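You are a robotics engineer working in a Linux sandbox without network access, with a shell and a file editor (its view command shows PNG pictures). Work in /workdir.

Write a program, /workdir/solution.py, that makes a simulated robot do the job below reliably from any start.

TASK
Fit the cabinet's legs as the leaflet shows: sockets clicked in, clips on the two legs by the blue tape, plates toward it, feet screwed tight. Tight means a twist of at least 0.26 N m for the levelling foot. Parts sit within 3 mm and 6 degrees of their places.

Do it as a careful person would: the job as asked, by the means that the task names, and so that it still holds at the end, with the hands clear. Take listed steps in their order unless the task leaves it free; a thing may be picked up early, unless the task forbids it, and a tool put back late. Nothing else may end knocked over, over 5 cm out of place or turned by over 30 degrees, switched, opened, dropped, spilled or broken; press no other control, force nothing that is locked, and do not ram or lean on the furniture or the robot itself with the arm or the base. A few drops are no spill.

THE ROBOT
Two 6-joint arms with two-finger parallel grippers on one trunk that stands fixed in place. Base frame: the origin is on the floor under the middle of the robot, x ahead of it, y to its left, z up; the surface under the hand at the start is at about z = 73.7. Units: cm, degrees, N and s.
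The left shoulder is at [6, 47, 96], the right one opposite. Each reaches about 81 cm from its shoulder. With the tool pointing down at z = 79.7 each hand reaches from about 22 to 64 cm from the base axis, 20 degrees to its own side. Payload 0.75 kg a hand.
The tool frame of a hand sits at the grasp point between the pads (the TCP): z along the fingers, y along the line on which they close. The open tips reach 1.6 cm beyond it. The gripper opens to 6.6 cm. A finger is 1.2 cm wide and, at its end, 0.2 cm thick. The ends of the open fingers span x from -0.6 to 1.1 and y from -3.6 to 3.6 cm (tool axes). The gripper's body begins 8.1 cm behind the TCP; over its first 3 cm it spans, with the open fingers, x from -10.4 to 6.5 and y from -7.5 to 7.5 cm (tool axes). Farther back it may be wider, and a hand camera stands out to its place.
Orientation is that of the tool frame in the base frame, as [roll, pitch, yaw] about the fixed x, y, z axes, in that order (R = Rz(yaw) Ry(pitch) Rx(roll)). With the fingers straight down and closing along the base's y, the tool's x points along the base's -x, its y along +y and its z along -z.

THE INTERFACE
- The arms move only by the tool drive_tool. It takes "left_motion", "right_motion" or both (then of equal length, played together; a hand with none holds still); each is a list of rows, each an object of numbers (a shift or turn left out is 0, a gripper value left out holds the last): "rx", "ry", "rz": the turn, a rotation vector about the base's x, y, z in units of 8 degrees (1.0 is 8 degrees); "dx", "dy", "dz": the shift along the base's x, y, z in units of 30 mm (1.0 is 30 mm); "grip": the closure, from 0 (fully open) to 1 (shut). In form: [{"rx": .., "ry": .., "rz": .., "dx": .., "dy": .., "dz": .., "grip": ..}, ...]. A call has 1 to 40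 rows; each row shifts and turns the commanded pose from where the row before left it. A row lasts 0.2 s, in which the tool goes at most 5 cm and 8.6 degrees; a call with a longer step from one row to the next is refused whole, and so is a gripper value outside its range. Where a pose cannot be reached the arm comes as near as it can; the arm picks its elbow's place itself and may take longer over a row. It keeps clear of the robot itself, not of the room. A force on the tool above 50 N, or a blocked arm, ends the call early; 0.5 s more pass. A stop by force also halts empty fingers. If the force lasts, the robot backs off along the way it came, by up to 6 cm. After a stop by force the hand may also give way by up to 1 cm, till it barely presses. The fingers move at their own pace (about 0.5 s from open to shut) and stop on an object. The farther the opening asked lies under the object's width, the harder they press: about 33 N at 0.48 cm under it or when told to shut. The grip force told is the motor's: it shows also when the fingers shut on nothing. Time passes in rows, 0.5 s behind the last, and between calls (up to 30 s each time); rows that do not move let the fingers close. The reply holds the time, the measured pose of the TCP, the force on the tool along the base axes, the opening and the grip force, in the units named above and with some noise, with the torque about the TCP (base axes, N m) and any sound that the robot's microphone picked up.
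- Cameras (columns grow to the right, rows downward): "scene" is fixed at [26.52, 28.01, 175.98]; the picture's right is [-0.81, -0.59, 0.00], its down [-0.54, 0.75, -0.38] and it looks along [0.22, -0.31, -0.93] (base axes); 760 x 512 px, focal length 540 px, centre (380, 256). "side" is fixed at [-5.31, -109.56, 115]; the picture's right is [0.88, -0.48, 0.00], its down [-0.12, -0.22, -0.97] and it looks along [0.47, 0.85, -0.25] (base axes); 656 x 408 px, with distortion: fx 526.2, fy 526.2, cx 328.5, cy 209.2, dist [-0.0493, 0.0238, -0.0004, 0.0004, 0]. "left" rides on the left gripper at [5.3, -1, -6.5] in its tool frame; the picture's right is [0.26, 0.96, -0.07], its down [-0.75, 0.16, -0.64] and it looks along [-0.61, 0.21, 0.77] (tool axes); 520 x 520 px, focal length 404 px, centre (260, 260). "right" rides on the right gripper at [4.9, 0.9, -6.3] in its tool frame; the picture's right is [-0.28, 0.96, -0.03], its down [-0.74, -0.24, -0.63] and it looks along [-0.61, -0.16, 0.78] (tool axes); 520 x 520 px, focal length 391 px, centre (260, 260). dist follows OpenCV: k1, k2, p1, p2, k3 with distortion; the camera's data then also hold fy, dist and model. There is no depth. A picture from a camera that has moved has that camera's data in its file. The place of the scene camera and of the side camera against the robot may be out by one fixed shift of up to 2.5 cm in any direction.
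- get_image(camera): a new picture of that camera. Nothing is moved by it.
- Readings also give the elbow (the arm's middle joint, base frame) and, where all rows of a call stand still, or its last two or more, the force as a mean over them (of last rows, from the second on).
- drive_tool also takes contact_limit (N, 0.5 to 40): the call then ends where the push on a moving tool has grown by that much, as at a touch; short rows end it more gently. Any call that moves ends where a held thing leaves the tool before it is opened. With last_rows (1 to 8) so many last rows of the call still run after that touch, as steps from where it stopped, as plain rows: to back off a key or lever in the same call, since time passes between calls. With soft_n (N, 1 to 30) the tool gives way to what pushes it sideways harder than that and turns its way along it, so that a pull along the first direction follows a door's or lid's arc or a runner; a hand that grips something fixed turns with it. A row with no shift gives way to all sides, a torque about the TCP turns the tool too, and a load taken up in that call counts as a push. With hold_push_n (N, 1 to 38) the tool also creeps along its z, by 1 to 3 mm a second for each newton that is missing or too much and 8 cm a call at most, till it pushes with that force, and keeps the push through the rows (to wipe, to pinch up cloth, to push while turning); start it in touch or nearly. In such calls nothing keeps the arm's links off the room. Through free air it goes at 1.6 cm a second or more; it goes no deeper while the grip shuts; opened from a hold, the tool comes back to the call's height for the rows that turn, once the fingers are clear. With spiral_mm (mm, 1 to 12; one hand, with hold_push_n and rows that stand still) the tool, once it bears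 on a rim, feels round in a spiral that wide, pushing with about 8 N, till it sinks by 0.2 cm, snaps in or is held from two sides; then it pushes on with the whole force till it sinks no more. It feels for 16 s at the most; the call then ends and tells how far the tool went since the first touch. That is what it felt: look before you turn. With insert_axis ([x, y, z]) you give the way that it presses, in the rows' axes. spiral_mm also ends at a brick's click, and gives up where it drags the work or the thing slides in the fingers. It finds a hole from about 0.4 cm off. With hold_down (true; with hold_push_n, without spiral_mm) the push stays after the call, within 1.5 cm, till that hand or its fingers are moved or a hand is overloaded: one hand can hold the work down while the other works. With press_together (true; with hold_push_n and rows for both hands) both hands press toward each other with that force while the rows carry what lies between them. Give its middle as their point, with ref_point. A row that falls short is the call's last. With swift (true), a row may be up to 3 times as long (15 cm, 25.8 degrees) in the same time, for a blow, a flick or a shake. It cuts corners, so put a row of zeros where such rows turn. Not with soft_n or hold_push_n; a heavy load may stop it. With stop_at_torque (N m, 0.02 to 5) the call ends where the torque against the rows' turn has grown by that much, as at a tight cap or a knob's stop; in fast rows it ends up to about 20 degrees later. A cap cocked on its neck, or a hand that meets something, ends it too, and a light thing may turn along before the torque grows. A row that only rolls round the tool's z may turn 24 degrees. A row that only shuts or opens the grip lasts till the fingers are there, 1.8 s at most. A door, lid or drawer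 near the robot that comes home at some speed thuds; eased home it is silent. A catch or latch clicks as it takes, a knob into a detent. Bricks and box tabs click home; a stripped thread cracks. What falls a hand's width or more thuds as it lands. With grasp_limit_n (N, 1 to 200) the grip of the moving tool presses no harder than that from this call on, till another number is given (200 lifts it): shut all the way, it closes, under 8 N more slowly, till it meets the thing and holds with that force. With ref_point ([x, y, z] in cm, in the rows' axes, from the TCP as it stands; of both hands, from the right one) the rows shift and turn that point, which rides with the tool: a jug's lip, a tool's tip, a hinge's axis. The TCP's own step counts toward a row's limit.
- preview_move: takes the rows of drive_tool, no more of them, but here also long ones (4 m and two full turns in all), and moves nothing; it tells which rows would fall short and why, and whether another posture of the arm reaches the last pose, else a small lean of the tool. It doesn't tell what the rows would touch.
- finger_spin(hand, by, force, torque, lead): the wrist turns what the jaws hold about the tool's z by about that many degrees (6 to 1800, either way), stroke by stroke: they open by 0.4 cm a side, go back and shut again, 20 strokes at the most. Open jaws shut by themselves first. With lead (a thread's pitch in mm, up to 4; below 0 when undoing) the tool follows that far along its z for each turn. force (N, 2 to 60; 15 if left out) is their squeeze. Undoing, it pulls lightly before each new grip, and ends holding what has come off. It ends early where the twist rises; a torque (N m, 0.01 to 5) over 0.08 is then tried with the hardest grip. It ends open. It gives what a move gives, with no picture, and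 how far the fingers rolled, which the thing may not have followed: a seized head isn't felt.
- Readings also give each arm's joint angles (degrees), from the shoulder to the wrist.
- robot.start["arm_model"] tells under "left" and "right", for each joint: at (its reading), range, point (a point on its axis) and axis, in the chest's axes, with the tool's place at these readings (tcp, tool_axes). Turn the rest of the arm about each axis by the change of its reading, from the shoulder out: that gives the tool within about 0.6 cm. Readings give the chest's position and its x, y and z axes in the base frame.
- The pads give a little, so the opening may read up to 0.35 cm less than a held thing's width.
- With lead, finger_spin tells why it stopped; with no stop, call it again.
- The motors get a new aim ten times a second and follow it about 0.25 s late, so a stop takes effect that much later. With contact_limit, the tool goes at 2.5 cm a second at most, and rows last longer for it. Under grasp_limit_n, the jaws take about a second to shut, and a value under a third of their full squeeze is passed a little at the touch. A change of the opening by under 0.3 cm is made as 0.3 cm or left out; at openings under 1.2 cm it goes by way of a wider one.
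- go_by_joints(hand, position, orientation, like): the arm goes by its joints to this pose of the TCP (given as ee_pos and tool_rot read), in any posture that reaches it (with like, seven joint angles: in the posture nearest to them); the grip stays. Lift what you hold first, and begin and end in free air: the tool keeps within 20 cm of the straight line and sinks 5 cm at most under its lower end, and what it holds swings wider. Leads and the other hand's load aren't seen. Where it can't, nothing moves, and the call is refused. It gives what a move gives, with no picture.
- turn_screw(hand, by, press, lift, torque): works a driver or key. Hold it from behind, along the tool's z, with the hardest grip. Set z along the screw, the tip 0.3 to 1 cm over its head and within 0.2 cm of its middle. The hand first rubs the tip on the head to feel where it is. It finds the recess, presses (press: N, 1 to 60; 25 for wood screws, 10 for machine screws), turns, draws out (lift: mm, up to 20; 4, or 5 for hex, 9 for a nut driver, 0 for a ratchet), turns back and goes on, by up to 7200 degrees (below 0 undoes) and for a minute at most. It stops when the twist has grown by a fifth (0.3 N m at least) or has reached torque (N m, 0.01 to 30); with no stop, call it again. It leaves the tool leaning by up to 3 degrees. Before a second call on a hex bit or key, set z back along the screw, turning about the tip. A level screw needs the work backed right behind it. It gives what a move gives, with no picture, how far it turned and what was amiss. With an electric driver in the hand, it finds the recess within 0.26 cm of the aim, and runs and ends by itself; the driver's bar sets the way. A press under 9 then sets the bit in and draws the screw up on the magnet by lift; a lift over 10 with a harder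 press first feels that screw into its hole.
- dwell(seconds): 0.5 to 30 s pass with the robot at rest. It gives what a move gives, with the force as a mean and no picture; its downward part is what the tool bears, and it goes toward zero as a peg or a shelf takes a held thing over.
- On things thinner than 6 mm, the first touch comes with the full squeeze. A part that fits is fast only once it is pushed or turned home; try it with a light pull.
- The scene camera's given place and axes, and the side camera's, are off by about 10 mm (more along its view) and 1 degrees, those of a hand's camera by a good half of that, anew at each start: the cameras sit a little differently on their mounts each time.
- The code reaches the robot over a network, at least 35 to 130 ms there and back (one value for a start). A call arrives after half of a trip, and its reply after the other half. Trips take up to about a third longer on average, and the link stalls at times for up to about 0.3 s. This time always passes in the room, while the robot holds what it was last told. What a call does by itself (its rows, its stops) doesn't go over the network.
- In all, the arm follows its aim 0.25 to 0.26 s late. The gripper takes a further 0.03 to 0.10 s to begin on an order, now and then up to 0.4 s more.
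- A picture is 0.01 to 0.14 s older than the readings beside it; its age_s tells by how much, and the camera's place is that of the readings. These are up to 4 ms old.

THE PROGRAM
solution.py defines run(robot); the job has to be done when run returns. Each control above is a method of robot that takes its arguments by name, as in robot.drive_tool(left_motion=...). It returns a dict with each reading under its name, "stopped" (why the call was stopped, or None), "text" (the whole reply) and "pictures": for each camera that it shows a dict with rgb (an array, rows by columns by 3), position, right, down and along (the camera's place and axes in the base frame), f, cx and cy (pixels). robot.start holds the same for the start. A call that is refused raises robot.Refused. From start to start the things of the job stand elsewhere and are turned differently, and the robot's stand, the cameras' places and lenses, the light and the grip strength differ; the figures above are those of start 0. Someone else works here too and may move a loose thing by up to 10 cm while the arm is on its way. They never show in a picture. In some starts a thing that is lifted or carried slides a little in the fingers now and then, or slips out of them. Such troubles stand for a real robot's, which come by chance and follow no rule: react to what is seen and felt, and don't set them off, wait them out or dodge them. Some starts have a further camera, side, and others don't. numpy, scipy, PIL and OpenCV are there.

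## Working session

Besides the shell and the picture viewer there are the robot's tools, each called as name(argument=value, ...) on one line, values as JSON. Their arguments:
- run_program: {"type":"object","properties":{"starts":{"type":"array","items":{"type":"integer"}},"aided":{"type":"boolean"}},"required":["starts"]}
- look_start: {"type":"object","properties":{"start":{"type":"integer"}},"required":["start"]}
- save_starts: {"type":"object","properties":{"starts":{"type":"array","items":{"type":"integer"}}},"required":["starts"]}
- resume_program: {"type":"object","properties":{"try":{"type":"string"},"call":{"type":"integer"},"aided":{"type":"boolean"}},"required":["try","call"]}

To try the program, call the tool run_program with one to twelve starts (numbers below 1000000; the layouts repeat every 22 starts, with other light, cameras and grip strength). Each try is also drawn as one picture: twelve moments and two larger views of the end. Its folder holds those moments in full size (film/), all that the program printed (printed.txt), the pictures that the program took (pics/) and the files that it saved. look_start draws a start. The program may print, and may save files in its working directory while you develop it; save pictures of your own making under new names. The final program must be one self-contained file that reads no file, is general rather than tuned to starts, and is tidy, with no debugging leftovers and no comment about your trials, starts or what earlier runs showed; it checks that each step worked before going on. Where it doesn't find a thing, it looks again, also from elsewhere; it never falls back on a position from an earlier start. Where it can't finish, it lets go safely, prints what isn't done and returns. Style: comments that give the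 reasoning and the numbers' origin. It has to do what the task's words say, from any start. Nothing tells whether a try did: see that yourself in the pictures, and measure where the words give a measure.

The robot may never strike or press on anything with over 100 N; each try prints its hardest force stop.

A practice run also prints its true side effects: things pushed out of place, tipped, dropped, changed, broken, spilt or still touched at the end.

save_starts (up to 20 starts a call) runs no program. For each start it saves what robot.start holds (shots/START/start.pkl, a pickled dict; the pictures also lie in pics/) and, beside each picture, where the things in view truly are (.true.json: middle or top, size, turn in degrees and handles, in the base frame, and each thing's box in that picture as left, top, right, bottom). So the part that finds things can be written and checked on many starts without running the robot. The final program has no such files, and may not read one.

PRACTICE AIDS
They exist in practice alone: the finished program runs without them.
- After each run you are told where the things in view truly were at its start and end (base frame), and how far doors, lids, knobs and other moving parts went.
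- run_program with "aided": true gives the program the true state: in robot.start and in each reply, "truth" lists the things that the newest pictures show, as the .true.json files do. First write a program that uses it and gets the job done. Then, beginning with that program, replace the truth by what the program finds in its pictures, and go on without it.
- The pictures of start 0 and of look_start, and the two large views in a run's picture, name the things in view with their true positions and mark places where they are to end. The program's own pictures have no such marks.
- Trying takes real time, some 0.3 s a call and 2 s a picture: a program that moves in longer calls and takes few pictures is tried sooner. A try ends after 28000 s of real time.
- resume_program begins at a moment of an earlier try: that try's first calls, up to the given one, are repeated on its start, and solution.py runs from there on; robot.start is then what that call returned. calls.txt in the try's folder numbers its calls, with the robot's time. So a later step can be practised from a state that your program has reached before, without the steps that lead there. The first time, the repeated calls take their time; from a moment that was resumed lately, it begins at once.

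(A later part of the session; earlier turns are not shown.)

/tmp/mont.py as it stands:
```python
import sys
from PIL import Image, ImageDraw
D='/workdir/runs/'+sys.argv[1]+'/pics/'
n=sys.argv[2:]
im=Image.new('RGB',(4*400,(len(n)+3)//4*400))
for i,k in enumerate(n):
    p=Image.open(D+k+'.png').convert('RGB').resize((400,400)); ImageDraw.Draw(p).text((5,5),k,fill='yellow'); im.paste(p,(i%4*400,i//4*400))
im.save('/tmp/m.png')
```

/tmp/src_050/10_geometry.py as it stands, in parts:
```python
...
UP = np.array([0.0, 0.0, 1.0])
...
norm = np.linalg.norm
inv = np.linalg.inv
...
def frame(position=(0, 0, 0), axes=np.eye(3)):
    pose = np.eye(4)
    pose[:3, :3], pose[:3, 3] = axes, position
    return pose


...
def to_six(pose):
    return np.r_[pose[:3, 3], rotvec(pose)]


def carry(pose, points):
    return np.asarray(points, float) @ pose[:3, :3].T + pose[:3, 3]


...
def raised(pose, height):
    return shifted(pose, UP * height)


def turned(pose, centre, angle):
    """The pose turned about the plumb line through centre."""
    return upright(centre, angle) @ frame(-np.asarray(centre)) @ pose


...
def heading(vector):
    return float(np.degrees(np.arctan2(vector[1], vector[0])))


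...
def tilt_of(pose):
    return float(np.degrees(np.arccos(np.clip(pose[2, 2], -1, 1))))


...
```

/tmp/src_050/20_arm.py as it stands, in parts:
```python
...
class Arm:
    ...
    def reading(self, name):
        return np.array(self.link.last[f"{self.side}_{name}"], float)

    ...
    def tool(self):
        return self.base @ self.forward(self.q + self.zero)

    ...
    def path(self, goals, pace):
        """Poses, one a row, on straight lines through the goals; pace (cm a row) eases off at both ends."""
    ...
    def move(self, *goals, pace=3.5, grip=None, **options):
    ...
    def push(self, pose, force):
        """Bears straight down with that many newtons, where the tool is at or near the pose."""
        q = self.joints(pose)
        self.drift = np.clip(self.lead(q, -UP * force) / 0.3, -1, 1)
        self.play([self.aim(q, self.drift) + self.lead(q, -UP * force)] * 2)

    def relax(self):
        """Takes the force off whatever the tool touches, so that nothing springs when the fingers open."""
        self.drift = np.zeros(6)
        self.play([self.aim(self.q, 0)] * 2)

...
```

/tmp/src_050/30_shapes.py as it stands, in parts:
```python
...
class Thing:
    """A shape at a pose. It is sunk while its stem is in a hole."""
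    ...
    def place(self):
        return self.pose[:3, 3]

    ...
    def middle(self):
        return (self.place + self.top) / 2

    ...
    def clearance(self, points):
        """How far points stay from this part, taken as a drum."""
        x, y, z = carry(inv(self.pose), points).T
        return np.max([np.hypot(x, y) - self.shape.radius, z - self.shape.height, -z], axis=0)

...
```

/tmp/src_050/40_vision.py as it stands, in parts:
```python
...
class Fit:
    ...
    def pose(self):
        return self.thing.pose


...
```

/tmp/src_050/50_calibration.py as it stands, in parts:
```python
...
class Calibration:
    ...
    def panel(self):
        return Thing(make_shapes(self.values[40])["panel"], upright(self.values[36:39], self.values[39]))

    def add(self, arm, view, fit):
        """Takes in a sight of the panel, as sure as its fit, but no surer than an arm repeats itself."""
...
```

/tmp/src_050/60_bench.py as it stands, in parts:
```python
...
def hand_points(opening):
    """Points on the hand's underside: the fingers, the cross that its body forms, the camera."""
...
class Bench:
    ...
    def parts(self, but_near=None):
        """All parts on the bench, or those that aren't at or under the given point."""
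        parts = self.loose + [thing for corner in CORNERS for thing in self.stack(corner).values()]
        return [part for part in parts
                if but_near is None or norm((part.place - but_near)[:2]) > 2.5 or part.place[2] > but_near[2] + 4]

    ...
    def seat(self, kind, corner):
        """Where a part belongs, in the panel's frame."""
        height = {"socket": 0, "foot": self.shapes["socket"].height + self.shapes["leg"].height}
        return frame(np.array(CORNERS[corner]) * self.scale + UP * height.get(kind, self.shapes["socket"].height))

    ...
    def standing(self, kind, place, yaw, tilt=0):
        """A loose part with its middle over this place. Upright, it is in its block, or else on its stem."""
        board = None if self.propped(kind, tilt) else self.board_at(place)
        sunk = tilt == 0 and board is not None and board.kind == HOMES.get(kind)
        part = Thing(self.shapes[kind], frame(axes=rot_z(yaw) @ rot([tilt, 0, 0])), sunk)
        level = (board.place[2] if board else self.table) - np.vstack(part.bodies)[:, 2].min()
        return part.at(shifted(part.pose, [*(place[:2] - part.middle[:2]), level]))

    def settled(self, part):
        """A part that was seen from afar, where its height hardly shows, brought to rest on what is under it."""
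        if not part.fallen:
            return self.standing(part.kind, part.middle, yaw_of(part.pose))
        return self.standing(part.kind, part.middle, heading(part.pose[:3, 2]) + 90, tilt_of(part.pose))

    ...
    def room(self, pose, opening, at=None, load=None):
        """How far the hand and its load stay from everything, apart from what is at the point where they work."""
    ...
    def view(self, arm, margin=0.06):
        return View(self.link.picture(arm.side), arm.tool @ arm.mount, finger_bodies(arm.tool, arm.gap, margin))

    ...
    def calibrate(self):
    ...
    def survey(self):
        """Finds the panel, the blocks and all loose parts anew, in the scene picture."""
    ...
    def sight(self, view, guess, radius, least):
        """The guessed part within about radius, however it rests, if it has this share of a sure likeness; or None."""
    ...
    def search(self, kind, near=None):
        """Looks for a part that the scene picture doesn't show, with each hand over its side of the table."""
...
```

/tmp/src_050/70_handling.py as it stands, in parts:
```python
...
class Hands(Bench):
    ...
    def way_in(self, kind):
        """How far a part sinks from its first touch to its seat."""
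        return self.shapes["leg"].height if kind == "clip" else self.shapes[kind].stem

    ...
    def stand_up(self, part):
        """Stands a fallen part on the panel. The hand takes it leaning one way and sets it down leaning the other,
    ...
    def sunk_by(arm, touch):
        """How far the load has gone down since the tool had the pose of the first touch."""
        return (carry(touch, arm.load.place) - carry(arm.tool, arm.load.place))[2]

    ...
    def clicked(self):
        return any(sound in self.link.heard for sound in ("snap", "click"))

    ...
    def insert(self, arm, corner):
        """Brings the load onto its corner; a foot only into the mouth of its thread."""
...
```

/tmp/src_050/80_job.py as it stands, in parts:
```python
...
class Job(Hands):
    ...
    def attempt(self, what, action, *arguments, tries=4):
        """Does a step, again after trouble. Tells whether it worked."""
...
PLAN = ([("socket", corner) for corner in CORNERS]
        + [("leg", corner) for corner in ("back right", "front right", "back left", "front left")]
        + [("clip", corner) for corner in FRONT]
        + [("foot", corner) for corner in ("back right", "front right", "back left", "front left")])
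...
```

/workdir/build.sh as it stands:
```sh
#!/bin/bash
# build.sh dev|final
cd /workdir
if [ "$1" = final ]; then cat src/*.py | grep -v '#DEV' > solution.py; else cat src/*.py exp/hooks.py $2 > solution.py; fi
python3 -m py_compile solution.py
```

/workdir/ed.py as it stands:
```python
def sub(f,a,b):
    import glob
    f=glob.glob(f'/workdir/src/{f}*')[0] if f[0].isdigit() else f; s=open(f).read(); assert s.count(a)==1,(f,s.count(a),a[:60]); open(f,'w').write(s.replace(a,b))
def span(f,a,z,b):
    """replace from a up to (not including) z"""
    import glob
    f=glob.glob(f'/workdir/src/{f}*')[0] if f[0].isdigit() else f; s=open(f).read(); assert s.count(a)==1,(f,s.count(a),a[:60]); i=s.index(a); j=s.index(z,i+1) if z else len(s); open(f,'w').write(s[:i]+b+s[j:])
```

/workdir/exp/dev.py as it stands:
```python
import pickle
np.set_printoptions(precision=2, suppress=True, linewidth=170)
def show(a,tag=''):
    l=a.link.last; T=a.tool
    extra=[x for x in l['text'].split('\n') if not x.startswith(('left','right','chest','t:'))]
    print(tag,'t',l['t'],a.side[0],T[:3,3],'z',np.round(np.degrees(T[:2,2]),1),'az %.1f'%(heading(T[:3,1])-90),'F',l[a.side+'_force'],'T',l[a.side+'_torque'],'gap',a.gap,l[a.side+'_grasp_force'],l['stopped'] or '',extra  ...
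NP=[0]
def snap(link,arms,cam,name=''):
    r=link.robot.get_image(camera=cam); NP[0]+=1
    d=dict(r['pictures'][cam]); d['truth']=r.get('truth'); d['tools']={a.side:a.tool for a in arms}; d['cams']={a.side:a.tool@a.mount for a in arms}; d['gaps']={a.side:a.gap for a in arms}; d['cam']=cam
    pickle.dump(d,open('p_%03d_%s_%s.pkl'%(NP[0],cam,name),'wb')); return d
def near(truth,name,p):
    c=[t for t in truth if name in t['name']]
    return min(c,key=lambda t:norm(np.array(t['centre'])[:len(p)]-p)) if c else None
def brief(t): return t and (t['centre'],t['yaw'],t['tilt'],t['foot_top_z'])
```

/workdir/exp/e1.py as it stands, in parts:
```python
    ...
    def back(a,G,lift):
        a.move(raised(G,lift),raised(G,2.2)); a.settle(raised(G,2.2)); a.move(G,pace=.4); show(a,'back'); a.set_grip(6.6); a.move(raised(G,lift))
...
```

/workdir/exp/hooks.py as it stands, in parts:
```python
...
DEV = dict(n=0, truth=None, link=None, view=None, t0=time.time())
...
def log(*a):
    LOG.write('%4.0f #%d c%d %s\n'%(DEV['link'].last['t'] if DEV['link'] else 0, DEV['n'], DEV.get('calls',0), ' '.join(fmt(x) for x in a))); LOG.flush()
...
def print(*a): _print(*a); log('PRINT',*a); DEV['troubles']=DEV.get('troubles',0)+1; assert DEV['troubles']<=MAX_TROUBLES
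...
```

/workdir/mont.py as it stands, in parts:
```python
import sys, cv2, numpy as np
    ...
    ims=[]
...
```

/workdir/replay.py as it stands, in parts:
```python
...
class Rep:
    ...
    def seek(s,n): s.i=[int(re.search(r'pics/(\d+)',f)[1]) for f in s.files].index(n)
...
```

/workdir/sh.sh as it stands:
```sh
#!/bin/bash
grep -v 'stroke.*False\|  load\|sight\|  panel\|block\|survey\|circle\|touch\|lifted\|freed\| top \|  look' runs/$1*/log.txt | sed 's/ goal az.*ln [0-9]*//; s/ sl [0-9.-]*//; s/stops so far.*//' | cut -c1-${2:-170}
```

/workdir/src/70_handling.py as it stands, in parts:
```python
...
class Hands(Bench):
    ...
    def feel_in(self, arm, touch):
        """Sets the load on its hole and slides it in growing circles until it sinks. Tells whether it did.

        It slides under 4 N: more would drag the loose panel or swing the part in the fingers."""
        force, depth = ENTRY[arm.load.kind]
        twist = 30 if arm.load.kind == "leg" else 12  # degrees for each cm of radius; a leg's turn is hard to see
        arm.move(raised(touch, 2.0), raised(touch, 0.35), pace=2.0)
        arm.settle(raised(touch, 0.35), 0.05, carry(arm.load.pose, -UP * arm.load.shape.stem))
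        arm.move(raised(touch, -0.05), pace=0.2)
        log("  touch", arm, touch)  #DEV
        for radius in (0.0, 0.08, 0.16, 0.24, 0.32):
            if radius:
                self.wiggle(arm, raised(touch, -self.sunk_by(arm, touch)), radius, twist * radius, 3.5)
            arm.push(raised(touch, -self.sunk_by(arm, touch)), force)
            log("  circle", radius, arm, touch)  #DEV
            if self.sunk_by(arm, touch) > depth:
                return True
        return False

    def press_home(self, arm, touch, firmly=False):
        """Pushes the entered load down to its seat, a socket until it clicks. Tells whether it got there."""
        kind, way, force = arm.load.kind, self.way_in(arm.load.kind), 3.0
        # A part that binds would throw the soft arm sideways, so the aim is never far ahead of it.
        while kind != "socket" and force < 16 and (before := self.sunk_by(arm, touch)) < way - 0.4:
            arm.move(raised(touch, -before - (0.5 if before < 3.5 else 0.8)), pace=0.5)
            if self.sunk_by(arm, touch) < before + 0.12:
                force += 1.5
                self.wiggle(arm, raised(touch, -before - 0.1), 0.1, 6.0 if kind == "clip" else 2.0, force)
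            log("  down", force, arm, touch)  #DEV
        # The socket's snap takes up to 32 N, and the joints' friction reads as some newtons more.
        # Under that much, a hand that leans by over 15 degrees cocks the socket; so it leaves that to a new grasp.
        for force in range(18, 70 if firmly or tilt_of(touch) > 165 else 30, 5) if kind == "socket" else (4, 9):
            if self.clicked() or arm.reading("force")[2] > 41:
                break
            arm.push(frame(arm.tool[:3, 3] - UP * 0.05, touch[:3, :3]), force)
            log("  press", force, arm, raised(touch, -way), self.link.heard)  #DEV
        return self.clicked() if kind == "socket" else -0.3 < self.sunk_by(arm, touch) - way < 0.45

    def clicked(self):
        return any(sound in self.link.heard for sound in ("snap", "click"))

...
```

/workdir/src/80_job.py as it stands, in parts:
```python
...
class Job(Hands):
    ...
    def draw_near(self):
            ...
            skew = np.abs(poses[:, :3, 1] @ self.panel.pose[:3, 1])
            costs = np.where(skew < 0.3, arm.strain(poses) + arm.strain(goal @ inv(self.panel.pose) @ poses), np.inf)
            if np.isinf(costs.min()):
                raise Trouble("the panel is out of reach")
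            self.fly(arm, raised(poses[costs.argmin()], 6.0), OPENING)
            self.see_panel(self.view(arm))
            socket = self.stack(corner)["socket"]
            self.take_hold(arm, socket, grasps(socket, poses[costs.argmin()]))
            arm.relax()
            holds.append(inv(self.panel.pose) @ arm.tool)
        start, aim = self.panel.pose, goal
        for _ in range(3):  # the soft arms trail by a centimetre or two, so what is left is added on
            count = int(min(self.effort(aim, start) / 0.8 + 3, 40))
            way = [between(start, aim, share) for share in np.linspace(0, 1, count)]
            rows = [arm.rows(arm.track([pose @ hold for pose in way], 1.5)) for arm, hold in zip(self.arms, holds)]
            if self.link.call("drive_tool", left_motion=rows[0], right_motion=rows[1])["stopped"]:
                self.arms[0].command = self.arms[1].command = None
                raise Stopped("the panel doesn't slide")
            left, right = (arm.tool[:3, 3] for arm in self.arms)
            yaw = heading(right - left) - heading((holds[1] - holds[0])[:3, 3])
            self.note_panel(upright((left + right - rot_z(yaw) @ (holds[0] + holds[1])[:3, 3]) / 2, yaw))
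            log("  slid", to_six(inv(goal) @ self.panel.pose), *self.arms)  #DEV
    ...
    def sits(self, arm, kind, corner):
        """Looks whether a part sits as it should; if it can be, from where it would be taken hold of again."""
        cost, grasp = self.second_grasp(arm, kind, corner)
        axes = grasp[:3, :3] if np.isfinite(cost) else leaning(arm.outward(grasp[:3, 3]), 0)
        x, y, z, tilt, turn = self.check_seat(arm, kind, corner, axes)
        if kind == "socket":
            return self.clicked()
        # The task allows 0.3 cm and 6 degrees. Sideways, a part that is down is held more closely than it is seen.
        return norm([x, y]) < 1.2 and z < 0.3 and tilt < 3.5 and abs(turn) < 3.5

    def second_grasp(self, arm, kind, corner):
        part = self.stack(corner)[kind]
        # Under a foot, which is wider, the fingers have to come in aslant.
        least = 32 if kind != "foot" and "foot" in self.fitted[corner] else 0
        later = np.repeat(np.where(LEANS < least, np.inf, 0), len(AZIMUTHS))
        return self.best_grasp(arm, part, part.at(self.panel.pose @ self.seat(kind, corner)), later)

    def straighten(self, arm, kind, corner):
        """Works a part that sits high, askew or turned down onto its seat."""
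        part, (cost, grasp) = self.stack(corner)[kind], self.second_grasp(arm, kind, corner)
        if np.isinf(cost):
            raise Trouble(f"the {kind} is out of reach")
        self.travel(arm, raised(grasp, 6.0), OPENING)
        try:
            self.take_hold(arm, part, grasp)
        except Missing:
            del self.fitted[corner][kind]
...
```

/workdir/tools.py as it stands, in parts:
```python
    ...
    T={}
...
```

```bash
cd /workdir && awk '/== front right socket/{f=1} f' runs/052_start511/log.txt | grep -E "==|touch|circle|press|seat|round|!!" | sed 's/ goal az.*ln [0-9]*//; s/ sl [0-9.-]*//' | cut -c1-170
```

```text
 129 #25 c75 == front right socket 0
 138 #26 c83   round l[52.03 48.47 77.30] az -0 ln 0 Fz -2 Tz 0.04 gap 6.08 off[0.03 0.02 0.02]
 177 #28 c104   round r[41.47 6.89 78.59] az 50 ln 24 Fz -5 Tz 0.07 gap 6.08 off[-0.01 0.01 -0.01]
 194 #29 c119   touch r[40.55 1.20 79.02] az 65 ln 24 Fz 2 Tz -0.07 gap 3.92 off[0.13 0.15 0.38]
 194 #29 c120   circle 0.00 r[40.31 0.95 78.52] az 65 ln 23 Fz 11 Tz 0.06 gap 3.92 off[-0.11 -0.09 -0.12]
 199 #29 c122   circle 0.08 r[40.36 0.85 78.01] az 65 ln 23 Fz 16 Tz -0.22 gap 3.92 off[-0.06 -0.19 -0.63]
 200 #29 c123   press 18 r[40.34 0.84 77.85] az 65 ln 24 Fz 16 Tz -0.13 gap 3.92 off[-0.08 -0.20 0.38] 
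 201 #29 c124   press 23 r[40.33 0.81 77.69] az 65 ln 24 Fz 20 Tz -0.23 gap 3.92 off[-0.09 -0.23 0.22] 
 202 #29 c125   press 28 r[40.32 0.82 77.52] az 65 ln 24 Fz 24 Tz -0.06 gap 3.92 off[-0.10 -0.22 0.05] 
 208 #30 c130   seat sup 1.00/170 [0.09 -0.00 0.31 8.73 -0.07 179.69] socket[40.56 1.33 75.19] y70 t5.5 (err[0.23 -0.34 -0.08] y0 T5)
 217 #30 c138   round r[40.37 1.00 77.57] az 60 ln 12 Fz -1 Tz -0.08 gap 6.08 off[-0.04 -0.01 -0.12]
 225 #30 c143   press 18 r[40.42 1.14 77.52] az 60 ln 7 Fz 21 Tz 0.00 gap 3.89 off[-0.05 -0.08 0.23] 
 226 #30 c144   press 23 r[40.40 1.15 77.40] az 60 ln 7 Fz 24 Tz -0.03 gap 3.89 off[-0.06 -0.06 0.11] 
 227 #30 c145   press 28 r[40.36 1.17 77.28] az 60 ln 7 Fz 27 Tz 0.01 gap 3.89 off[-0.10 -0.04 -0.01] 
 228 #30 c146   press 33 r[40.37 1.18 77.27] az 60 ln 7 Fz 36 Tz -0.03 gap 3.89 off[-0.09 -0.03 -0.02] 
 229 #30 c147   press 38 r[40.37 1.18 77.26] az 60 ln 7 Fz 39 Tz -0.01 gap 3.89 off[-0.09 -0.04 -0.03] 
 230 #30 c148   press 43 r[40.36 1.17 77.26] az 60 ln 7 Fz 42 Tz 0.01 gap 3.89 off[-0.10 -0.04 -0.03] 
 236 #31 c153   seat sup 1.00/170 [0.08 -0.04 0.24 -8.08 4.07 -179.69] socket[40.62 1.29 75.13] y71 t5.6 (err[0.27 -0.46 -0.04] y-0 T5)
 243 #31 c159   round r[40.41 1.01 77.69] az 50 ln 12 Fz -1 Tz -0.02 gap 6.08 off[0.03 -0.01 0.06]
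 251 #31 c164   press 18 r[40.53 1.21 77.71] az 50 ln 7 Fz 21 Tz 0.02 gap 3.92 off[-0.06 -0.02 0.24] 
 252 #31 c165   press 23 r[40.51 1.19 77.64] az 50 ln 7 Fz 26 Tz 0.01 gap 3.92 off[-0.08 -0.04 0.17] 
 253 #31 c166   press 28 r[40.47 1.14 77.24] az 50 ln 7 Fz 26 Tz 0.17 gap 3.92 off[-0.12 -0.09 -0.22] 
 254 #31 c167   press 33 r[40.49 1.16 77.20] az 50 ln 7 Fz 36 Tz -0.04 gap 3.92 off[-0.10 -0.07 -0.27] 
 255 #31 c168   press 38 r[40.49 1.15 77.20] az 50 ln 7 Fz 41 Tz 0.03 gap 3.92 off[-0.10 -0.08 -0.27] 
 256 #31 c169   press 43 r[40.48 1.16 77.20] az 50 ln 7 Fz 42 Tz 0.03 gap 3.92 off[-0.11 -0.07 -0.27] 
 261 #32 c174   seat sup 1.00/171 [-0.02 -0.01 0.13 1.45 4.75 -0.05] socket[40.64 1.33 75.09] y-110 t4.8 (err[0.30 -0.42 0.02] y-1 T5)
 261 #32 c174 == front right socket 1
 283 #34 c187   seat sup 1.00/156 [-0.00 -0.02 0.17 1.51 4.84 -0.03] socket[40.64 1.33 75.06] y-110 t4.9 (err[0.30 -0.42 -0.01] y-1 T5)
 291 #34 c195   round r[40.42 1.21 77.71] az 50 ln 12 Fz 2 Tz 0.06 gap 6.08 off[-0.01 0.14 0.16]
 300 #34 c200   press 18 r[40.51 1.32 77.58] az 50 ln 7 Fz 20 Tz 0.13 gap 3.92 off[-0.07 -0.03 0.11] 
 301 #34 c201   press 23 r[40.56 1.34 77.43] az 50 ln 7 Fz 23 Tz 0.15 gap 3.92 off[-0.02 -0.01 -0.04] heard: snap
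 307 #35 c206   seat sup 0.99/154 [0.00 -0.00 0.06 0.89 1.62 -0.10] socket[40.68 1.39 74.93] y-110 t1.8 (err[0.26 -0.33 -0.04] y-1 T1)
 307 #35 c206 == clearing the hands 0
```

```bash
cd /workdir && cat > /tmp/t32.py <<'E'
import glob,re,numpy as np
np.set_printoptions(precision=2,suppress=True,linewidth=200)
rows=[]
for f in sorted(glob.glob('runs/0[2-5]*/log.txt')):
    if int(f[5:8])<26: continue
    step='';cur=None;first=False
    for l in open(f):
        if '==' in l: step=l
        if 'socket' not in step: continue
        if ' touch ' in l: first=True
        if ' round ' in l: first=False
        if ' press ' in l:
            m=re.search(r'press (\d+) ([lr])\[(\S+) (\S+) (\S+)\] az (\S+) ln (\d+) sl (\S+) Fz (\S+).*off\[(\S+) (\S+) (\S+)\]',l)
            F=int(m[1]); p=np.array([float(m[3]),float(m[4])]); sh=np.array([6,47 if m[2]=='l' else -47]); u=(p-sh)/np.linalg.norm(p-sh); off=np.array([float(m[10]),float(m[11])])
            if F==18: cur=dict(f=f[5:17],first=first,v=[]); rows.append(cur)
            cur['v'].append((F,off@u,np.cross(u,off)*(1 if m[2]=='l' else -1),int(m[7]),float(m[8]),float(m[9]),'snap' in l))
for lo,hi in ((0,2),(2,6),(6,10),(10,15),(15,22),(22,50)):
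    R=[r for r in rows if r['first'] and lo<=r['v'][0][3]<hi]
    a=np.array([r['v'][0] for r in R]); b=np.array([r['v'][-1] for r in R])
    print(lo,hi,len(R),'rad first %.2f±%.2f last %.2f±%.2f'%(a[:,1].mean(),a[:,1].std(),b[:,1].mean(),b[:,1].std()),'tan %.2f±%.2f'%(b[:,2].mean(),b[:,2].std()),'snap %.2f'%b[:,6].mean(),'F',b[:,0].mean().round(1))
print('misses at full force / second grasps')
for r in rows:
    if not r['first'] or (not r['v'][-1][6] and r['v'][-1][5]>35): print(r['f'],r['first'],np.array(r['v'][-1],float))
E
python3 /tmp/t32.py 2>/dev/null; grep -n '"socket"' -A8 src/30_shapes.py | head -40
```

```text
0 2 177 rad first -0.12±0.10 last -0.14±0.11 tan 0.04±0.04 snap 0.99 F 25.4
2 6 41 rad first -0.15±0.14 last -0.18±0.15 tan 0.03±0.06 snap 0.93 F 25.9
6 10 17 rad first -0.17±0.13 last -0.22±0.14 tan 0.03±0.05 snap 0.94 F 26.2
10 15 29 rad first -0.16±0.09 last -0.18±0.10 tan 0.01±0.06 snap 0.90 F 27.1
15 22 22 rad first -0.15±0.08 last -0.17±0.09 tan 0.04±0.05 snap 0.73 F 25.3
22 50 12 rad first -0.18±0.07 last -0.20±0.08 tan 0.04±0.03 snap 0.42 F 25.5
misses at full force / second grasps
026_start228 False [33.   -0.15  0.04 11.    2.9  30.    1.  ]
027_start239 False [33.   -0.05  0.04 15.    3.   29.    1.  ]
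027_start239 False [43.   -0.4  -0.06 39.    2.5  35.    0.  ]
027_start240 False [28.   -0.01 -0.04  7.    2.9  25.    1.  ]
033_start333 False [38.   -0.22  0.08 12.    2.8  34.    1.  ]
033_start338 False [18.   -0.07 -0.02  9.    2.1  17.    1.  ]
033_start344 True [48.    0.01 -0.22 12.    6.3  41.    0.  ]
033_start345 True [43.   -0.51  0.07  1.   11.7  41.    0.  ]
033_start345 False [38.   -0.19  0.01  1.   11.4  34.    1.  ]
033_start345 True [53.   -0.2   0.03 12.    7.9  44.    0.  ]
033_start345 False [23.   -0.    0.01  1.    3.9  22.    1.  ]
033_start345 True [48.   -0.45  0.1   4.    4.7  43.    0.  ]
033_start345 False [18.   -0.08  0.05  1.    3.2  20.    1.  ]
034_start401 False [48.   -0.24  0.03  7.    2.8  42.    0.  ]
034_start401 False [18.    0.06  0.01  9.    3.1  20.    1.  ]
034_start401 True [43.   -0.27  0.08  3.    3.1  42.    0.  ]
034_start401 True [43.   -0.3   0.07 12.    3.9  44.    0.  ]
034_start401 False [23.    0.03 -0.04  9.    2.8  23.    1.  ]
046_start462 False [33.   -0.05  0.05  2.    2.5  28.    1.  ]
046_start465 False [28.   -0.06  0.08 12.    2.3  26.    1.  ]
046_start468 True [33.   -0.46 -0.17  4.    3.2  43.    0.  ]
046_start468 True [43.   -0.3   0.15  7.    3.3  42.    0.  ]
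046_start468 False [18.   -0.15 -0.01  4.    2.   22.    1.  ]
052_start511 False [43.   -0.09 -0.06  7.    2.3  42.    0.  ]
052_start511 False [43.   -0.12 -0.05  7.    2.2  42.    0.  ]
052_start511 False [23.   -0.02 -0.01  7.    2.2  23.    1.  ]
69:HOMES = {"socket": "socket block", "leg": "leg block", "foot": "leg block"}  # the pegs lie along their block's x
70-# The tilts about its x at which a part can rest, by its shape: upright, on stem and rim, on its side, on its top.
71:RESTS = {"socket": (0, 28, 105, 180), "leg": (0, 90, 180), "clip": (0,), "foot": (0, 52, 90, 180)}
72-# And those with one side on the table, the other on a board's edge.
73:PROPPED = {"socket": (152,), "leg": (70, 108), "foot": (154,)}
74-
75-
76-def make_shapes(scale):
77-    x, y, _ = PANEL
78-    rim = np.array([[x, TAPE_EDGE, 0], [x, y, 0], [-x, y, 0], [-x, TAPE_EDGE, 0]])
79-    tape = np.array([[x, TAPE_EDGE, 0.04], [-x, TAPE_EDGE, 0.04]])
80-    holes = [(*along(disc(0.5, 0, cx + side * PEG_OFFSET, cy), 0.2), DARK)
81-             for cx, cy, _ in CORNERS.values() for side in (-1, 1)]
--
88:        Shape("socket", scale, DARK, waist=4.2, period=180,
89-              solids=[drum(2.7, 0, 0.38, 0.04), drum(2.09, 0.3, 2.7, 0.08)],
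90-              stems=[prism(disc(0.43, -1.2, side * PEG_OFFSET, count=16), 1.2) for side in (-1, 1)],
91-              marks=[(*along(oblong(-1.025, 1.025, -1.025, 1.025, 2.7), 0.2), DARK)]),
92-        Shape("leg", scale, DARK, waist=3.2, period=90,
93-              solids=[drum(1.6, 0, 7.5, 0.09)],
94-              stems=[prism(oblong(-0.935, 0.935, -0.935, 0.935, -1.8), 1.8)],
95-              marks=[(*along(disc(1.105, 7.39), 0.25), DARK)]),
96-        Shape("clip", scale, PALE, waist=4.15, period=360,  # ring, plate (at -y, as the panel's tape), neck
```

```bash
cd /workdir && python3 - <<'E'
from ed import *
span('70','        # The socket\'s snap takes up to 32 N','    def clicked(self)','''        if kind == "socket":
            return self.click_in(arm, touch, firmly)
        for force in (4, 9):
            arm.push(frame(arm.tool[:3, 3] - UP * 0.05, touch[:3, :3]), force)
        return -0.3 < self.sunk_by(arm, touch) - way < 0.45

    def click_in(self, arm, touch, firmly):
        """Presses harder and harder. The snap takes up to 32 N, and the joints' friction reads as some newtons more.

        Under that much, a hand that leans by over 15 degrees cocks the socket; so it leaves that to a new grasp."""
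        lead = np.zeros(2)
        for force in range(18, 70 if firmly or tilt_of(touch) > 165 else 30, 5):
            if self.clicked() or norm(arm.reading("force")) > 41:
                break
            # A pressing hand drifts toward its shoulder, and 0.15 cm of that wedge the pegs; so it is led back.
            lead = np.clip(lead + 2 * (touch - arm.tool)[:2, 3], -0.8, 0.8)
            arm.push(frame(arm.tool[:3, 3] + [*lead, -0.05], touch[:3, :3]), force)
            log("  press", force, arm, raised(touch, -self.way_in("socket")), arm.reading("force"), lead, self.link.heard)  #DEV
        return self.clicked()

''')
sub('70','''            if self.sunk_by(arm, touch) > depth:
                return True
        return False
''','''            if self.sunk_by(arm, touch) > depth:
                return True
        # On the very start of its thread, a foot is in although it hasn't sunk that far; on the rim it reads below 0.
        return arm.load.kind == "foot" and self.sunk_by(arm, touch) > 0.05
''')
sub('70','''            arm.relax()
            arm.move(raised(touch, 1.5), pace=0.3)
''','''            arm.relax()
            if kind == "foot":  # if its thread had caught, it would lift the leg out
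                touch = turned(touch, carry(touch, arm.load.place), 25)
                arm.move(touch, pace=0.3)
            arm.move(raised(touch, 1.5), pace=0.3)
''')
E
ls runs/052_start511/s_*; cat > /tmp/m1.py <<'E'

def _asm(self):
    self.done.discard(("socket","front right"))
    self.attempt("front right socket", self.fit, "socket", "front right", tries=1)
Job.assemble=_asm
E
python3 mkresume.py 052_start511 174 /tmp/m1.py
```

```text
runs/052_start511/s_206.pkl
runs/052_start511/s_48.pkl
runs/052_start511/s_75.pkl
```

resume_program(try="052_start511", call=174, aided=true)

```text
start 511: the program ran to its end; ended at 289 s after 20 calls; force stops 0; side effects: none; picture: runs/053_start511/film.png
truly, at the start (base frame, cm): cabinet floor panel middle [53.0, 11.2, 74.0], turned -110.0 degrees; cabinet leg middle [37.6, -22.7, 78.1], turned -81.0 degrees; kick board clip middle [41.3, 50.2, 74.0], turned -63.0 degrees; cabinet leg middle [45.6, -21.6, 78.1], turned 98.0 degrees; kick board clip middle [39.6, 36.9, 74.0], turned -133.0 degrees; cabinet leg middle [53.7, -20.5, 78.1], turned -169.0 degrees; cabinet leg middle [61.7, -19.3, 78.1], turned 4.0 degrees; leg socket middle [51.5, 48.8, 75.6], turned -97.0 degrees; levelling foot middle [38.7, -30.6, 75.2], turned 55.0 degrees; leg socket middle [50.4, 40.1, 75.6], turned -97.0 degrees; levelling foot middle [46.7, -29.5, 75.2], turned 7.0 degrees; leg socket middle [60.2, 47.7, 75.6], turned -97.0 degrees; levelling foot middle [54.7, -28.4, 75.2], turned -145.0 degrees; leg socket middle [59.1, 39.0, 75.6], turned -97.0 degrees; levelling foot middle [62.8, -27.3, 75.2], turned 95.0 degrees; leg block middle [50.2, -25.1, 74.2], turned -82.0 degrees
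truly, at the end (base frame, cm): cabinet floor panel middle [53.0, 11.2, 74.0], turned -109.0 degrees; cabinet leg middle [37.6, -22.7, 78.1], turned -81.0 degrees; kick board clip middle [41.3, 50.2, 74.0], turned -63.0 degrees; cabinet leg middle [45.6, -21.6, 78.1], turned 98.0 degrees; kick board clip middle [39.6, 36.9, 74.0], turned -133.0 degrees; cabinet leg middle [53.7, -20.5, 78.1], turned -169.0 degrees; cabinet leg middle [61.7, -19.3, 78.1], turned 4.0 degrees; leg socket middle [40.4, 1.7, 75.7], turned -109.0 degrees; levelling foot middle [38.7, -30.6, 75.2], turned 55.0 degrees; leg socket middle [49.1, 26.5, 75.7], turned -109.0 degrees; levelling foot middle [46.7, -29.5, 75.2], turned 7.0 degrees; leg socket middle [60.2, 47.7, 75.6], turned -97.0 degrees; levelling foot middle [54.7, -28.4, 75.2], turned -145.0 degrees; leg socket middle [59.1, 39.0, 75.6], turned -97.0 degrees; levelling foot middle [62.8, -27.3, 75.2], turned 95.0 degrees; socket block middle [55.3, 43.9, 74.0], turned -97.0 degrees
Not done: back left socket, back right socket, back right leg, front right leg, back left leg, front left leg, front left clip, front right clip, back right foot, front right foot, back left foot, front left foot
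```

```bash
cd /workdir; cat > pl.sh <<'E'
#!/bin/bash
grep -E "==|touch|circle|press|seat|round|!!|PRINT|real" runs/$1*/log.txt | sed 's/ goal az.*ln [0-9]*//; s/ sl [0-9.-]*//; s/ Tz [0-9.-]* gap [0-9.]*//' | cut -c1-170
E
chmod +x pl.sh; ./pl.sh 053; python3 mkresume.py 052_start511 75 /tmp/m1.py
```

```text
 264 #0 c3 == front right socket 0
 265 #1 c5   seat sup 1.00/170 [-0.02 -0.01 0.12 1.50 4.83 0.09] socket[40.64 1.32 75.07] y-109 t4.8 (err[0.31 -0.43 -0.00] y-0 T5)
 271 #1 c9   round r[40.43 1.02 77.57] az 50 ln 12 Fz 0 off[-0.01 -0.03 0.06]
 280 #1 c14   press 18 r[40.58 1.29 77.38] az 50 ln 7 Fz 21 off[-0.02 -0.02 -0.11] [-5.90 -8.10 21.40] [0.18 0.23] heard: snap
 285 #2 c19   seat sup 1.00/172 [-0.01 0.00 0.05 0.88 1.21 -0.02] socket[40.65 1.31 74.94] y-110 t1.4 (err[0.24 -0.40 -0.03] y-1 T1)
 285 #2 c19 == clearing the hands 0
 289 #2 c20 PRINT Not done: back left socket, back right socket, back right leg, front right leg, back left leg, front left leg, front left clip, front right clip, back r
 289 #2 c20 real 197.74 cpu 1.19
```

resume_program(try="052_start511", call=75, aided=true)

```text
start 511: the program ran to its end; ended at 218 s after 58 calls; force stops 0; side effects: none; picture: runs/054_start511/film.png
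truly, at the start (base frame, cm): cabinet floor panel middle [53.0, 11.2, 74.0], turned -110.0 degrees; cabinet leg middle [37.6, -22.7, 78.1], turned -81.0 degrees; kick board clip middle [41.3, 50.2, 74.0], turned -63.0 degrees; cabinet leg middle [45.6, -21.6, 78.1], turned 98.0 degrees; kick board clip middle [39.6, 36.9, 74.0], turned -133.0 degrees; cabinet leg middle [53.7, -20.5, 78.1], turned -169.0 degrees; cabinet leg middle [61.7, -19.3, 78.1], turned 4.0 degrees; leg socket middle [51.5, 48.8, 75.6], turned -97.0 degrees; levelling foot middle [38.7, -30.6, 75.2], turned 55.0 degrees; leg socket middle [50.4, 40.1, 75.6], turned -97.0 degrees; levelling foot middle [46.7, -29.5, 75.2], turned 7.0 degrees; leg socket middle [60.2, 47.7, 75.6], turned -97.0 degrees; levelling foot middle [54.7, -28.4, 75.2], turned -145.0 degrees; leg socket middle [59.1, 39.0, 75.6], turned -97.0 degrees; levelling foot middle [62.8, -27.3, 75.2], turned 95.0 degrees; leg block middle [50.2, -25.1, 74.2], turned -82.0 degrees
truly, at the end (base frame, cm): cabinet floor panel middle [52.9, 11.2, 74.0], turned -109.0 degrees; cabinet leg middle [37.6, -22.7, 78.1], turned -81.0 degrees; kick board clip middle [41.3, 50.2, 74.0], turned -63.0 degrees; cabinet leg middle [45.6, -21.6, 78.1], turned 98.0 degrees; kick board clip middle [39.6, 36.9, 74.0], turned -133.0 degrees; cabinet leg middle [53.7, -20.5, 78.1], turned -169.0 degrees; cabinet leg middle [61.7, -19.3, 78.1], turned 4.0 degrees; leg socket middle [40.3, 1.6, 75.6], turned -109.0 degrees; levelling foot middle [38.7, -30.6, 75.2], turned 55.0 degrees; leg socket middle [49.0, 26.5, 75.7], turned -109.0 degrees; levelling foot middle [46.7, -29.5, 75.2], turned 7.0 degrees; leg socket middle [60.0, 47.8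, 75.6], turned -97.0 degrees; levelling foot middle [54.7, -28.4, 75.2], turned -145.0 degrees; leg socket middle [59.0, 39.1, 75.6], turned -97.0 degrees; levelling foot middle [62.8, -27.3, 75.2], turned 95.0 degrees; socket block middle [55.2, 44.0, 74.0], turned -97.0 degrees
Not done: back left socket, back right socket, back right leg, front right leg, back left leg, front left leg, front left clip, front right clip, back right foot, front right foot, back left foot, front left foot
```

```bash
cd /workdir; ./pl.sh 054
```

```text
 131 #0 c3 == front right socket 0
 138 #1 c8   round l[52.01 48.49 77.21] az -0 ln 0 Fz 3 off[0.02 0.03 -0.09]
 178 #3 c30   round r[41.35 6.96 78.63] az 50 ln 24 Fz -2 off[0.05 0.00 0.03]
 195 #4 c45   touch r[40.32 0.92 78.49] az 65 ln 23 Fz 1 off[-0.09 -0.08 -0.05]
 196 #4 c46   circle 0.00 r[40.37 0.96 78.41] az 65 ln 23 Fz 16 off[-0.04 -0.03 -0.13]
 201 #4 c48   circle 0.08 r[40.40 0.97 78.38] az 65 ln 24 Fz 15 off[-0.01 -0.03 -0.15]
 206 #4 c50   circle 0.16 r[40.36 0.75 77.89] az 65 ln 23 Fz 15 off[-0.05 -0.25 -0.64]
 207 #4 c51   press 18 r[40.40 0.85 77.72] az 65 ln 23 Fz 21 off[-0.01 -0.14 0.36] [-6.30 -7.60 21.00] [0.09 0.49] 
 208 #4 c52   press 23 r[40.40 0.90 77.22] az 65 ln 22 Fz 25 off[-0.01 -0.10 -0.14] [-6.30 -8.50 25.30] [0.11 0.78] heard: snap
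 213 #5 c57   seat sup 1.00/171 [-0.01 0.01 0.03 -0.53 0.36 -179.98] socket[40.57 1.24 74.89] y71 t0.4 (err[0.27 -0.36 0.02] y-0 T0)
 213 #5 c57 == clearing the hands 0
 218 #5 c58 PRINT Not done: back left socket, back right socket, back right leg, front right leg, back left leg, front left leg, front left clip, front right clip, back r
 218 #5 c58 real 151.37 cpu 3.30
```

```bash
cd /workdir && cat > /tmp/t33.py <<'E'
import sys; sys.path.insert(0,'/workdir')
from replay import *
r=Rep('050_start507',507); j=r.j; j.calibrate(); j.survey(); j.home=j.panel.pose; print(to_six(j.home),j.scale,len(j.loose),j.blocks.keys())
j.loose=[]
for k,c in PLAN[:-2]: j.fitted[c][k]=Thing(j.shapes[k],j.seat(k,c)); j.done.add((k,c))
r.seek(828); j.survey(); print(to_six(j.panel.pose),[(p.kind,p.place) for p in j.loose])
s=dict(j.link.robot.start); s.pop('truth',0); s['pictures']={k:dict(p,rgb=np.shape(p['rgb'])) for k,p in s['pictures'].items()}
pickle.dump(dict(start=s,scale=j.scale,scene_pose=j.scene_pose,done=j.done,home=j.home,edge=j.edge,arms=[(a.zero,a.base,a.mount,a.trim) for a in j.arms],things=[(t.kind,t.pose,t.sunk) for t in j.boards+j.parts()]),open(r.D+'/s_742.pkl','wb'))
E
python3 /tmp/t33.py 2>&1 | tail -2 | cut -c1-300; grep -v drive_tool runs/050_start510/calls.txt | tail -42 | cut -c1-30 | tr '\n' ';'; echo; ls runs/050_start510/pics | grep png | sort -n | tail -28 | tr '\n' ' '
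```

```text
[  52.92   -4.29   74.81   -0.     -0.   -122.26] 0.925714035862556 14 dict_keys(['socket block', 'leg block'])
[ 39.15   0.51  74.81  -0.    -0.   -97.69] [('foot', array([ 42.11, -39.56,  75.13]))]
743 1175.8 s get_image;754 1194.4 s get_image;765 1209.5 s get_image;776 1220.8 s go_by_joints;814 1325.6 s go_by_joints;819 1332.3 s go_by_joints;869 1391.8 s go_by_joints;873 1398.7 s go_by_joints;896 1427.1 s get_image;899 1433.8 s get_image;908 1452.9 s get_image;919 1471.1 s get_image;921 1474.0 s get_image;923 1494.9 s get_image;925 1499.5 s get_image;934 1511.3 s go_by_joints;938 1515.7 s go_by_joints;940 1519.8 s get_image;942 1522.8 s get_image;944 1525.0 s get_image;959 1546.5 s get_image;961 1552.3 s get_image;972 1569.5 s get_image;981 1582.9 s get_image;989 1595.5 s get_image;996 1604.8 s go_by_joints;1044 1730.3 s go_by_joints;1079 1768.0 s get_image;1081 1771.1 s get_image;1083 1775.2 s get_image;1094 1821.4 s get_image;1096 1825.1 s get_image;1112 1842.5 s go_by_joints;1116 1846.9 s go_by_joints;1118 1850.6 s get_image;1120 1854.6 s get_image;1135 1876.7 s get_image;1138 1884.2 s get_image;1142 1888.8 s go_by_joints;1146 1893.2 s go_by_joints;1148 1896.7 s get_image;1150 1900.3 s get_image;
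812_left.png 823_left.png 957_left.png 960_right.png 970_right.png 981_left.png 983_left.png 985_left.png 987_left.png 1003_scene.png 1005_left.png 1007_left.png 1022_left.png 1024_left.png 1035_left.png 1044_left.png 1052_left.png 1144_left.png 1146_scene.png 1148_left.png 1159_scene.png 1161_left.png 1183_scene.png 1185_left.png 1200_left.png 1203_right.png 1213_scene.png 1215_right.png 
```

```bash
cd /workdir && python3 /tmp/mont.py 050_start510 970_right 981_left 983_left 985_left 987_left 1005_left 1007_left 1022_left 1161_left 1185_left 1200_left 1203_right; sed -n '925,934p;1096,1112p' runs/050_start510/calls.txt | cut -c1-30 | tr '\n' ';'
```

```text
925 1499.5 s get_image;926 1501.5 s drive_tool;927 1502.9 s drive_tool;928 1503.7 s drive_tool;929 1504.5 s drive_tool;930 1505.3 s drive_tool;931 1507.9 s drive_tool;932 1508.9 s drive_tool;933 1510.5 s drive_tool;934 1511.3 s go_by_joints;1096 1825.1 s get_image;1097 1827.8 s drive_tool;1098 1829.2 s drive_tool;1099 1829.9 s drive_tool;1100 1830.7 s drive_tool;1101 1832.3 s drive_tool;1102 1833.1 s drive_tool;1103 1834.0 s drive_tool;1104 1834.8 s drive_tool;1105 1835.6 s drive_tool;1106 1836.4 s drive_tool;1107 1837.2 s drive_tool;1108 1838.0 s drive_tool;1109 1839.1 s drive_tool;1110 1840.1 s drive_tool;1111 1841.7 s drive_tool;1112 1842.5 s go_by_joints;
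```

View /tmp/m.png

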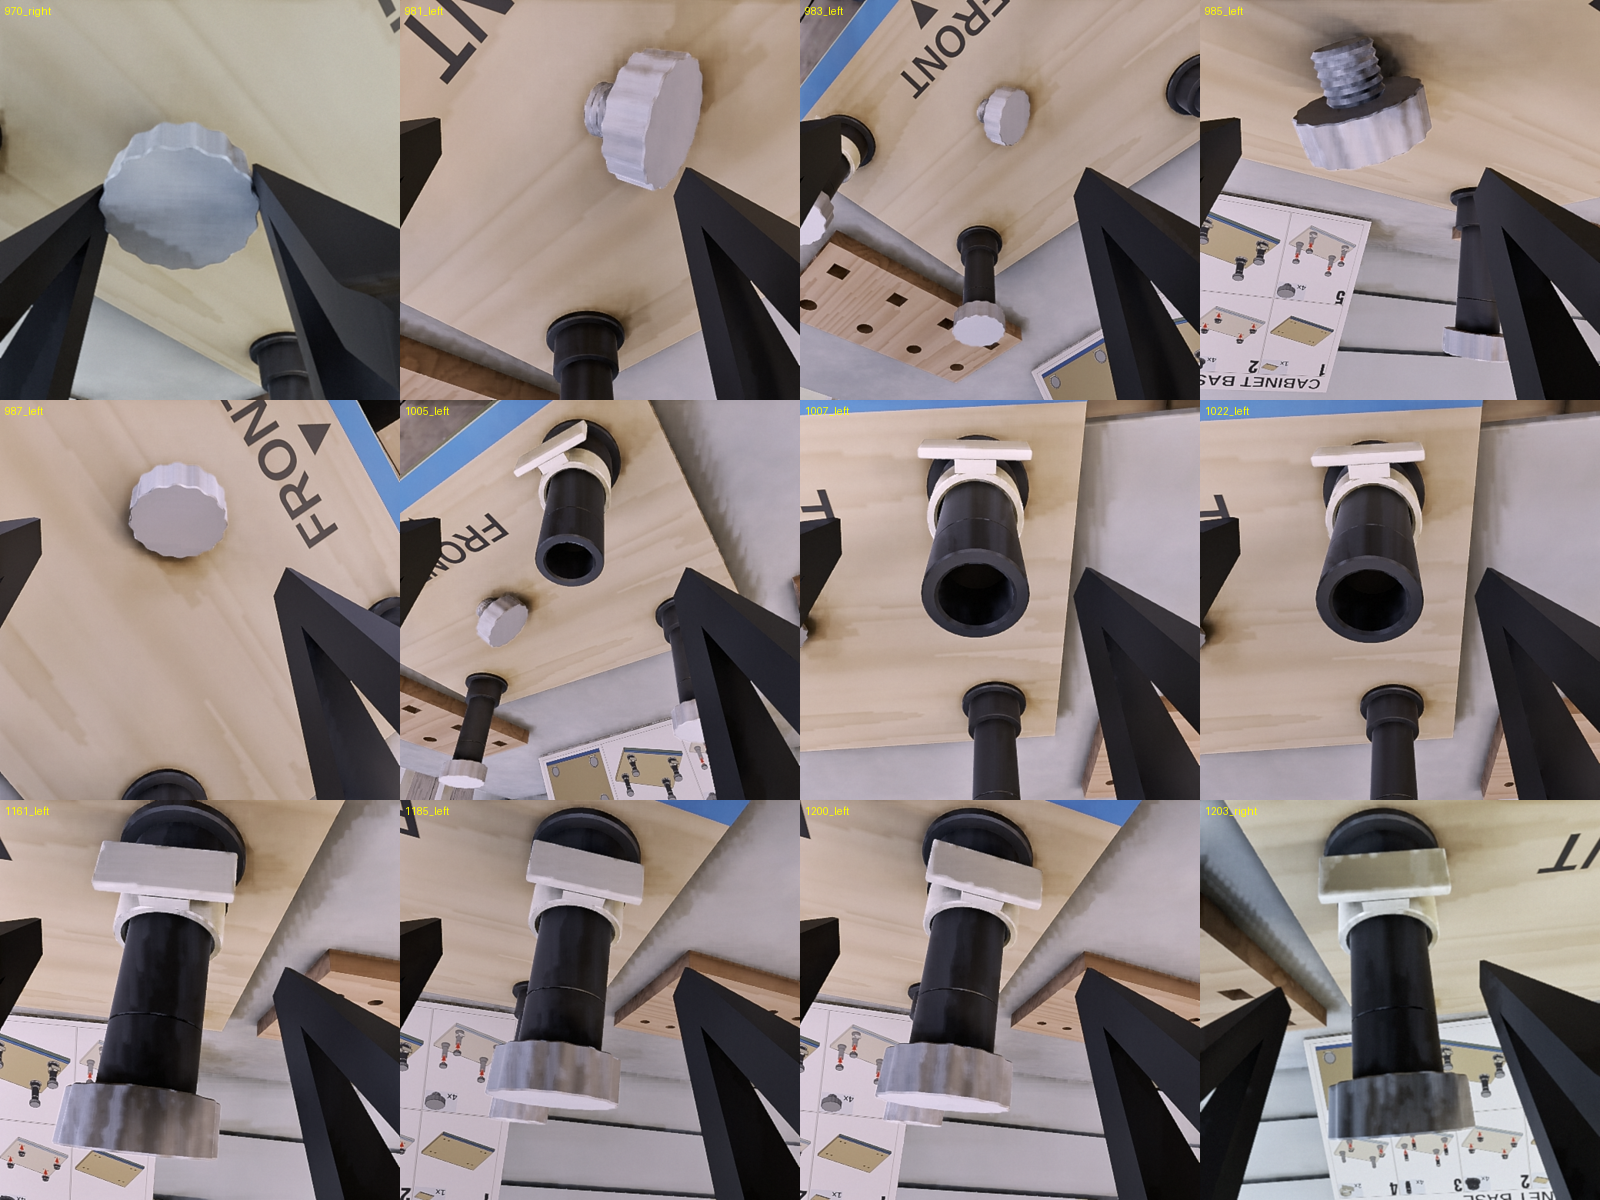

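```bash
cd /workdir && cat > /tmp/t34.py <<'E'
import sys; sys.path.insert(0,'/workdir')
from replay import *
import dev
r=Rep('050_start510',510); j=r.j; j.calibrate(); j.survey(); j.home=j.panel.pose
j.loose=[]
for k,c in PLAN[:-1]: j.fitted[c][k]=Thing(j.shapes[k],j.seat(k,c)); j.done.add((k,c))
r.seek(1003); j.survey(); print(to_six(j.panel.pose),[(p.kind,p.place) for p in j.loose])
arm=j.arms[0]
sh=lambda p: p and (p.middle.round(2),round(tilt_of(p.pose)),round(heading(p.pose[:3,2])),'low',np.vstack(p.bodies)[:,2].min().round(2))
r.seek(970); v=j.view(j.arms[1]); part=j.standing('foot',carry(j.arms[1].tool,UP*1.2),0); j.loose=[part]; print(sh(part))
r.seek(981); print(sh(j.sight(j.view(arm),part,1.5,.55)))
p=j.sight(j.view(arm),part,13,.8); print(sh(p)); part.pose=j.settled(p).pose
cl=j.close_look
def cl2(a,p,g):
    s=cl(a,p,g); print('close',sh(s),'grasp',g[:3,3].round(1),round(180-tilt_of(g)),round(heading(g[:3,2]))); return s
j.close_look=cl2
def th(a,p,g):
    print('hold',sh(p),g.round(2),'room',j.room(g,p.shape.waist+2,p.place),[round(j.room(raised(g,h),p.shape.waist+2,p.place),2) for h in range(8)])
    pts=carry(g,hand_points(6.6))
    for o in j.parts(): c=o.clearance(pts); print(o.kind,o.place.round(1),c.min().round(2),hand_points(6.6)[c.argmin()].round(1), carry(inv(g),o.top).round(1))
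    sys.exit()
j.take_hold=th
j.stand_up(part)
E
python3 /tmp/t34.py 2>&1 | tail -28 | cut -c1-200
```

```text
[ 40.99   2.07  75.3   -0.    -0.   -94.37] []
(array([41.91, -3.71, 77.99]), 0, 0, 'low', np.float64(75.3))
None
(array([39.71,  2.23, 78.6 ]), 51, -172, 'low', np.float64(76.17))
close (array([40.33,  1.92, 77.55]), 51, 41, 'low', np.float64(75.13)) grasp [39.1  2.1 78.5] 40 8
close (array([39.74,  1.89, 78.04]), 54, 45, 'low', np.float64(75.65)) grasp [40.6  2.1 78.4] 20 -139
hold (array([39.74,  1.89, 78.04]), 54, 45, 'low', np.float64(75.65)) [[-0.68 -0.69 -0.25 39.97]
 [-0.65  0.72 -0.24  2.11]
 [ 0.34  0.   -0.94 78.93]
 [ 0.    0.    0.    1.  ]] room 2.8582340991304562 [np.float64(2.86), np.float64(2.35), np.float64(2.35), np.float64(2.35), np.float64(2.35), np.float64(2.35), np.float64(2.35), np.float64(2.48)]
foot [39.3  1.4 77.5] 0.86 [ 0.6 -3.3  1.8] [-0.5  0.   0.3]
socket [32.8 16.7 75.3] 5.72 [-2.   7.1 -5.4] [-4.8 15.5 -0.9]
leg [32.8 16.7 78.1] 6.38 [-2.3  7.5 -7.2] [-2.2 15.5 -8.2]
clip [32.8 16.7 78.1] 4.3 [-2.2  7.5 -6.3] [-4.2 15.5 -2.7]
socket [ 30.6 -11.1  75.3] 8.62 [ 6.8 -2.  -5.4] [14.6 -3.2  6.2]
leg [ 30.6 -11.1  78.1] 9.76 [ 6.8 -2.  -5.4] [17.3 -3.2 -1.1]
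clip [ 30.6 -11.1  78.1] 7.65 [ 6.8 -2.  -5.4] [15.3 -3.2  4.4]
foot [ 30.6 -11.1  85.8] 9.0 [ 6.8 -2.  -5.4] [17.9 -3.2 -2.6]
socket [51.3 15.3 75.3] 4.89 [-10.4   1.8  -8.1] [-16.5   1.7  -5.1]
leg [51.3 15.3 78.1] 3.11 [-10.4   1.8  -8.1] [-13.9   1.7 -12.4]
foot [51.3 15.3 85.8] 2.86 [-9.9  2.5 -8.1] [-13.3   1.7 -14. ]
socket [ 49.2 -12.6  75.3] 7.5 [ 2.2 -7.5 -6.3] [  2.9 -17.    2. ]
leg [ 49.2 -12.6  78.1] 8.18 [ 3.9 -7.5 -8.1] [  5.6 -17.   -5.3]
foot [ 49.2 -12.6  85.8] 7.42 [ 3.9 -7.5 -8.1] [  6.2 -17.   -6.9]
```

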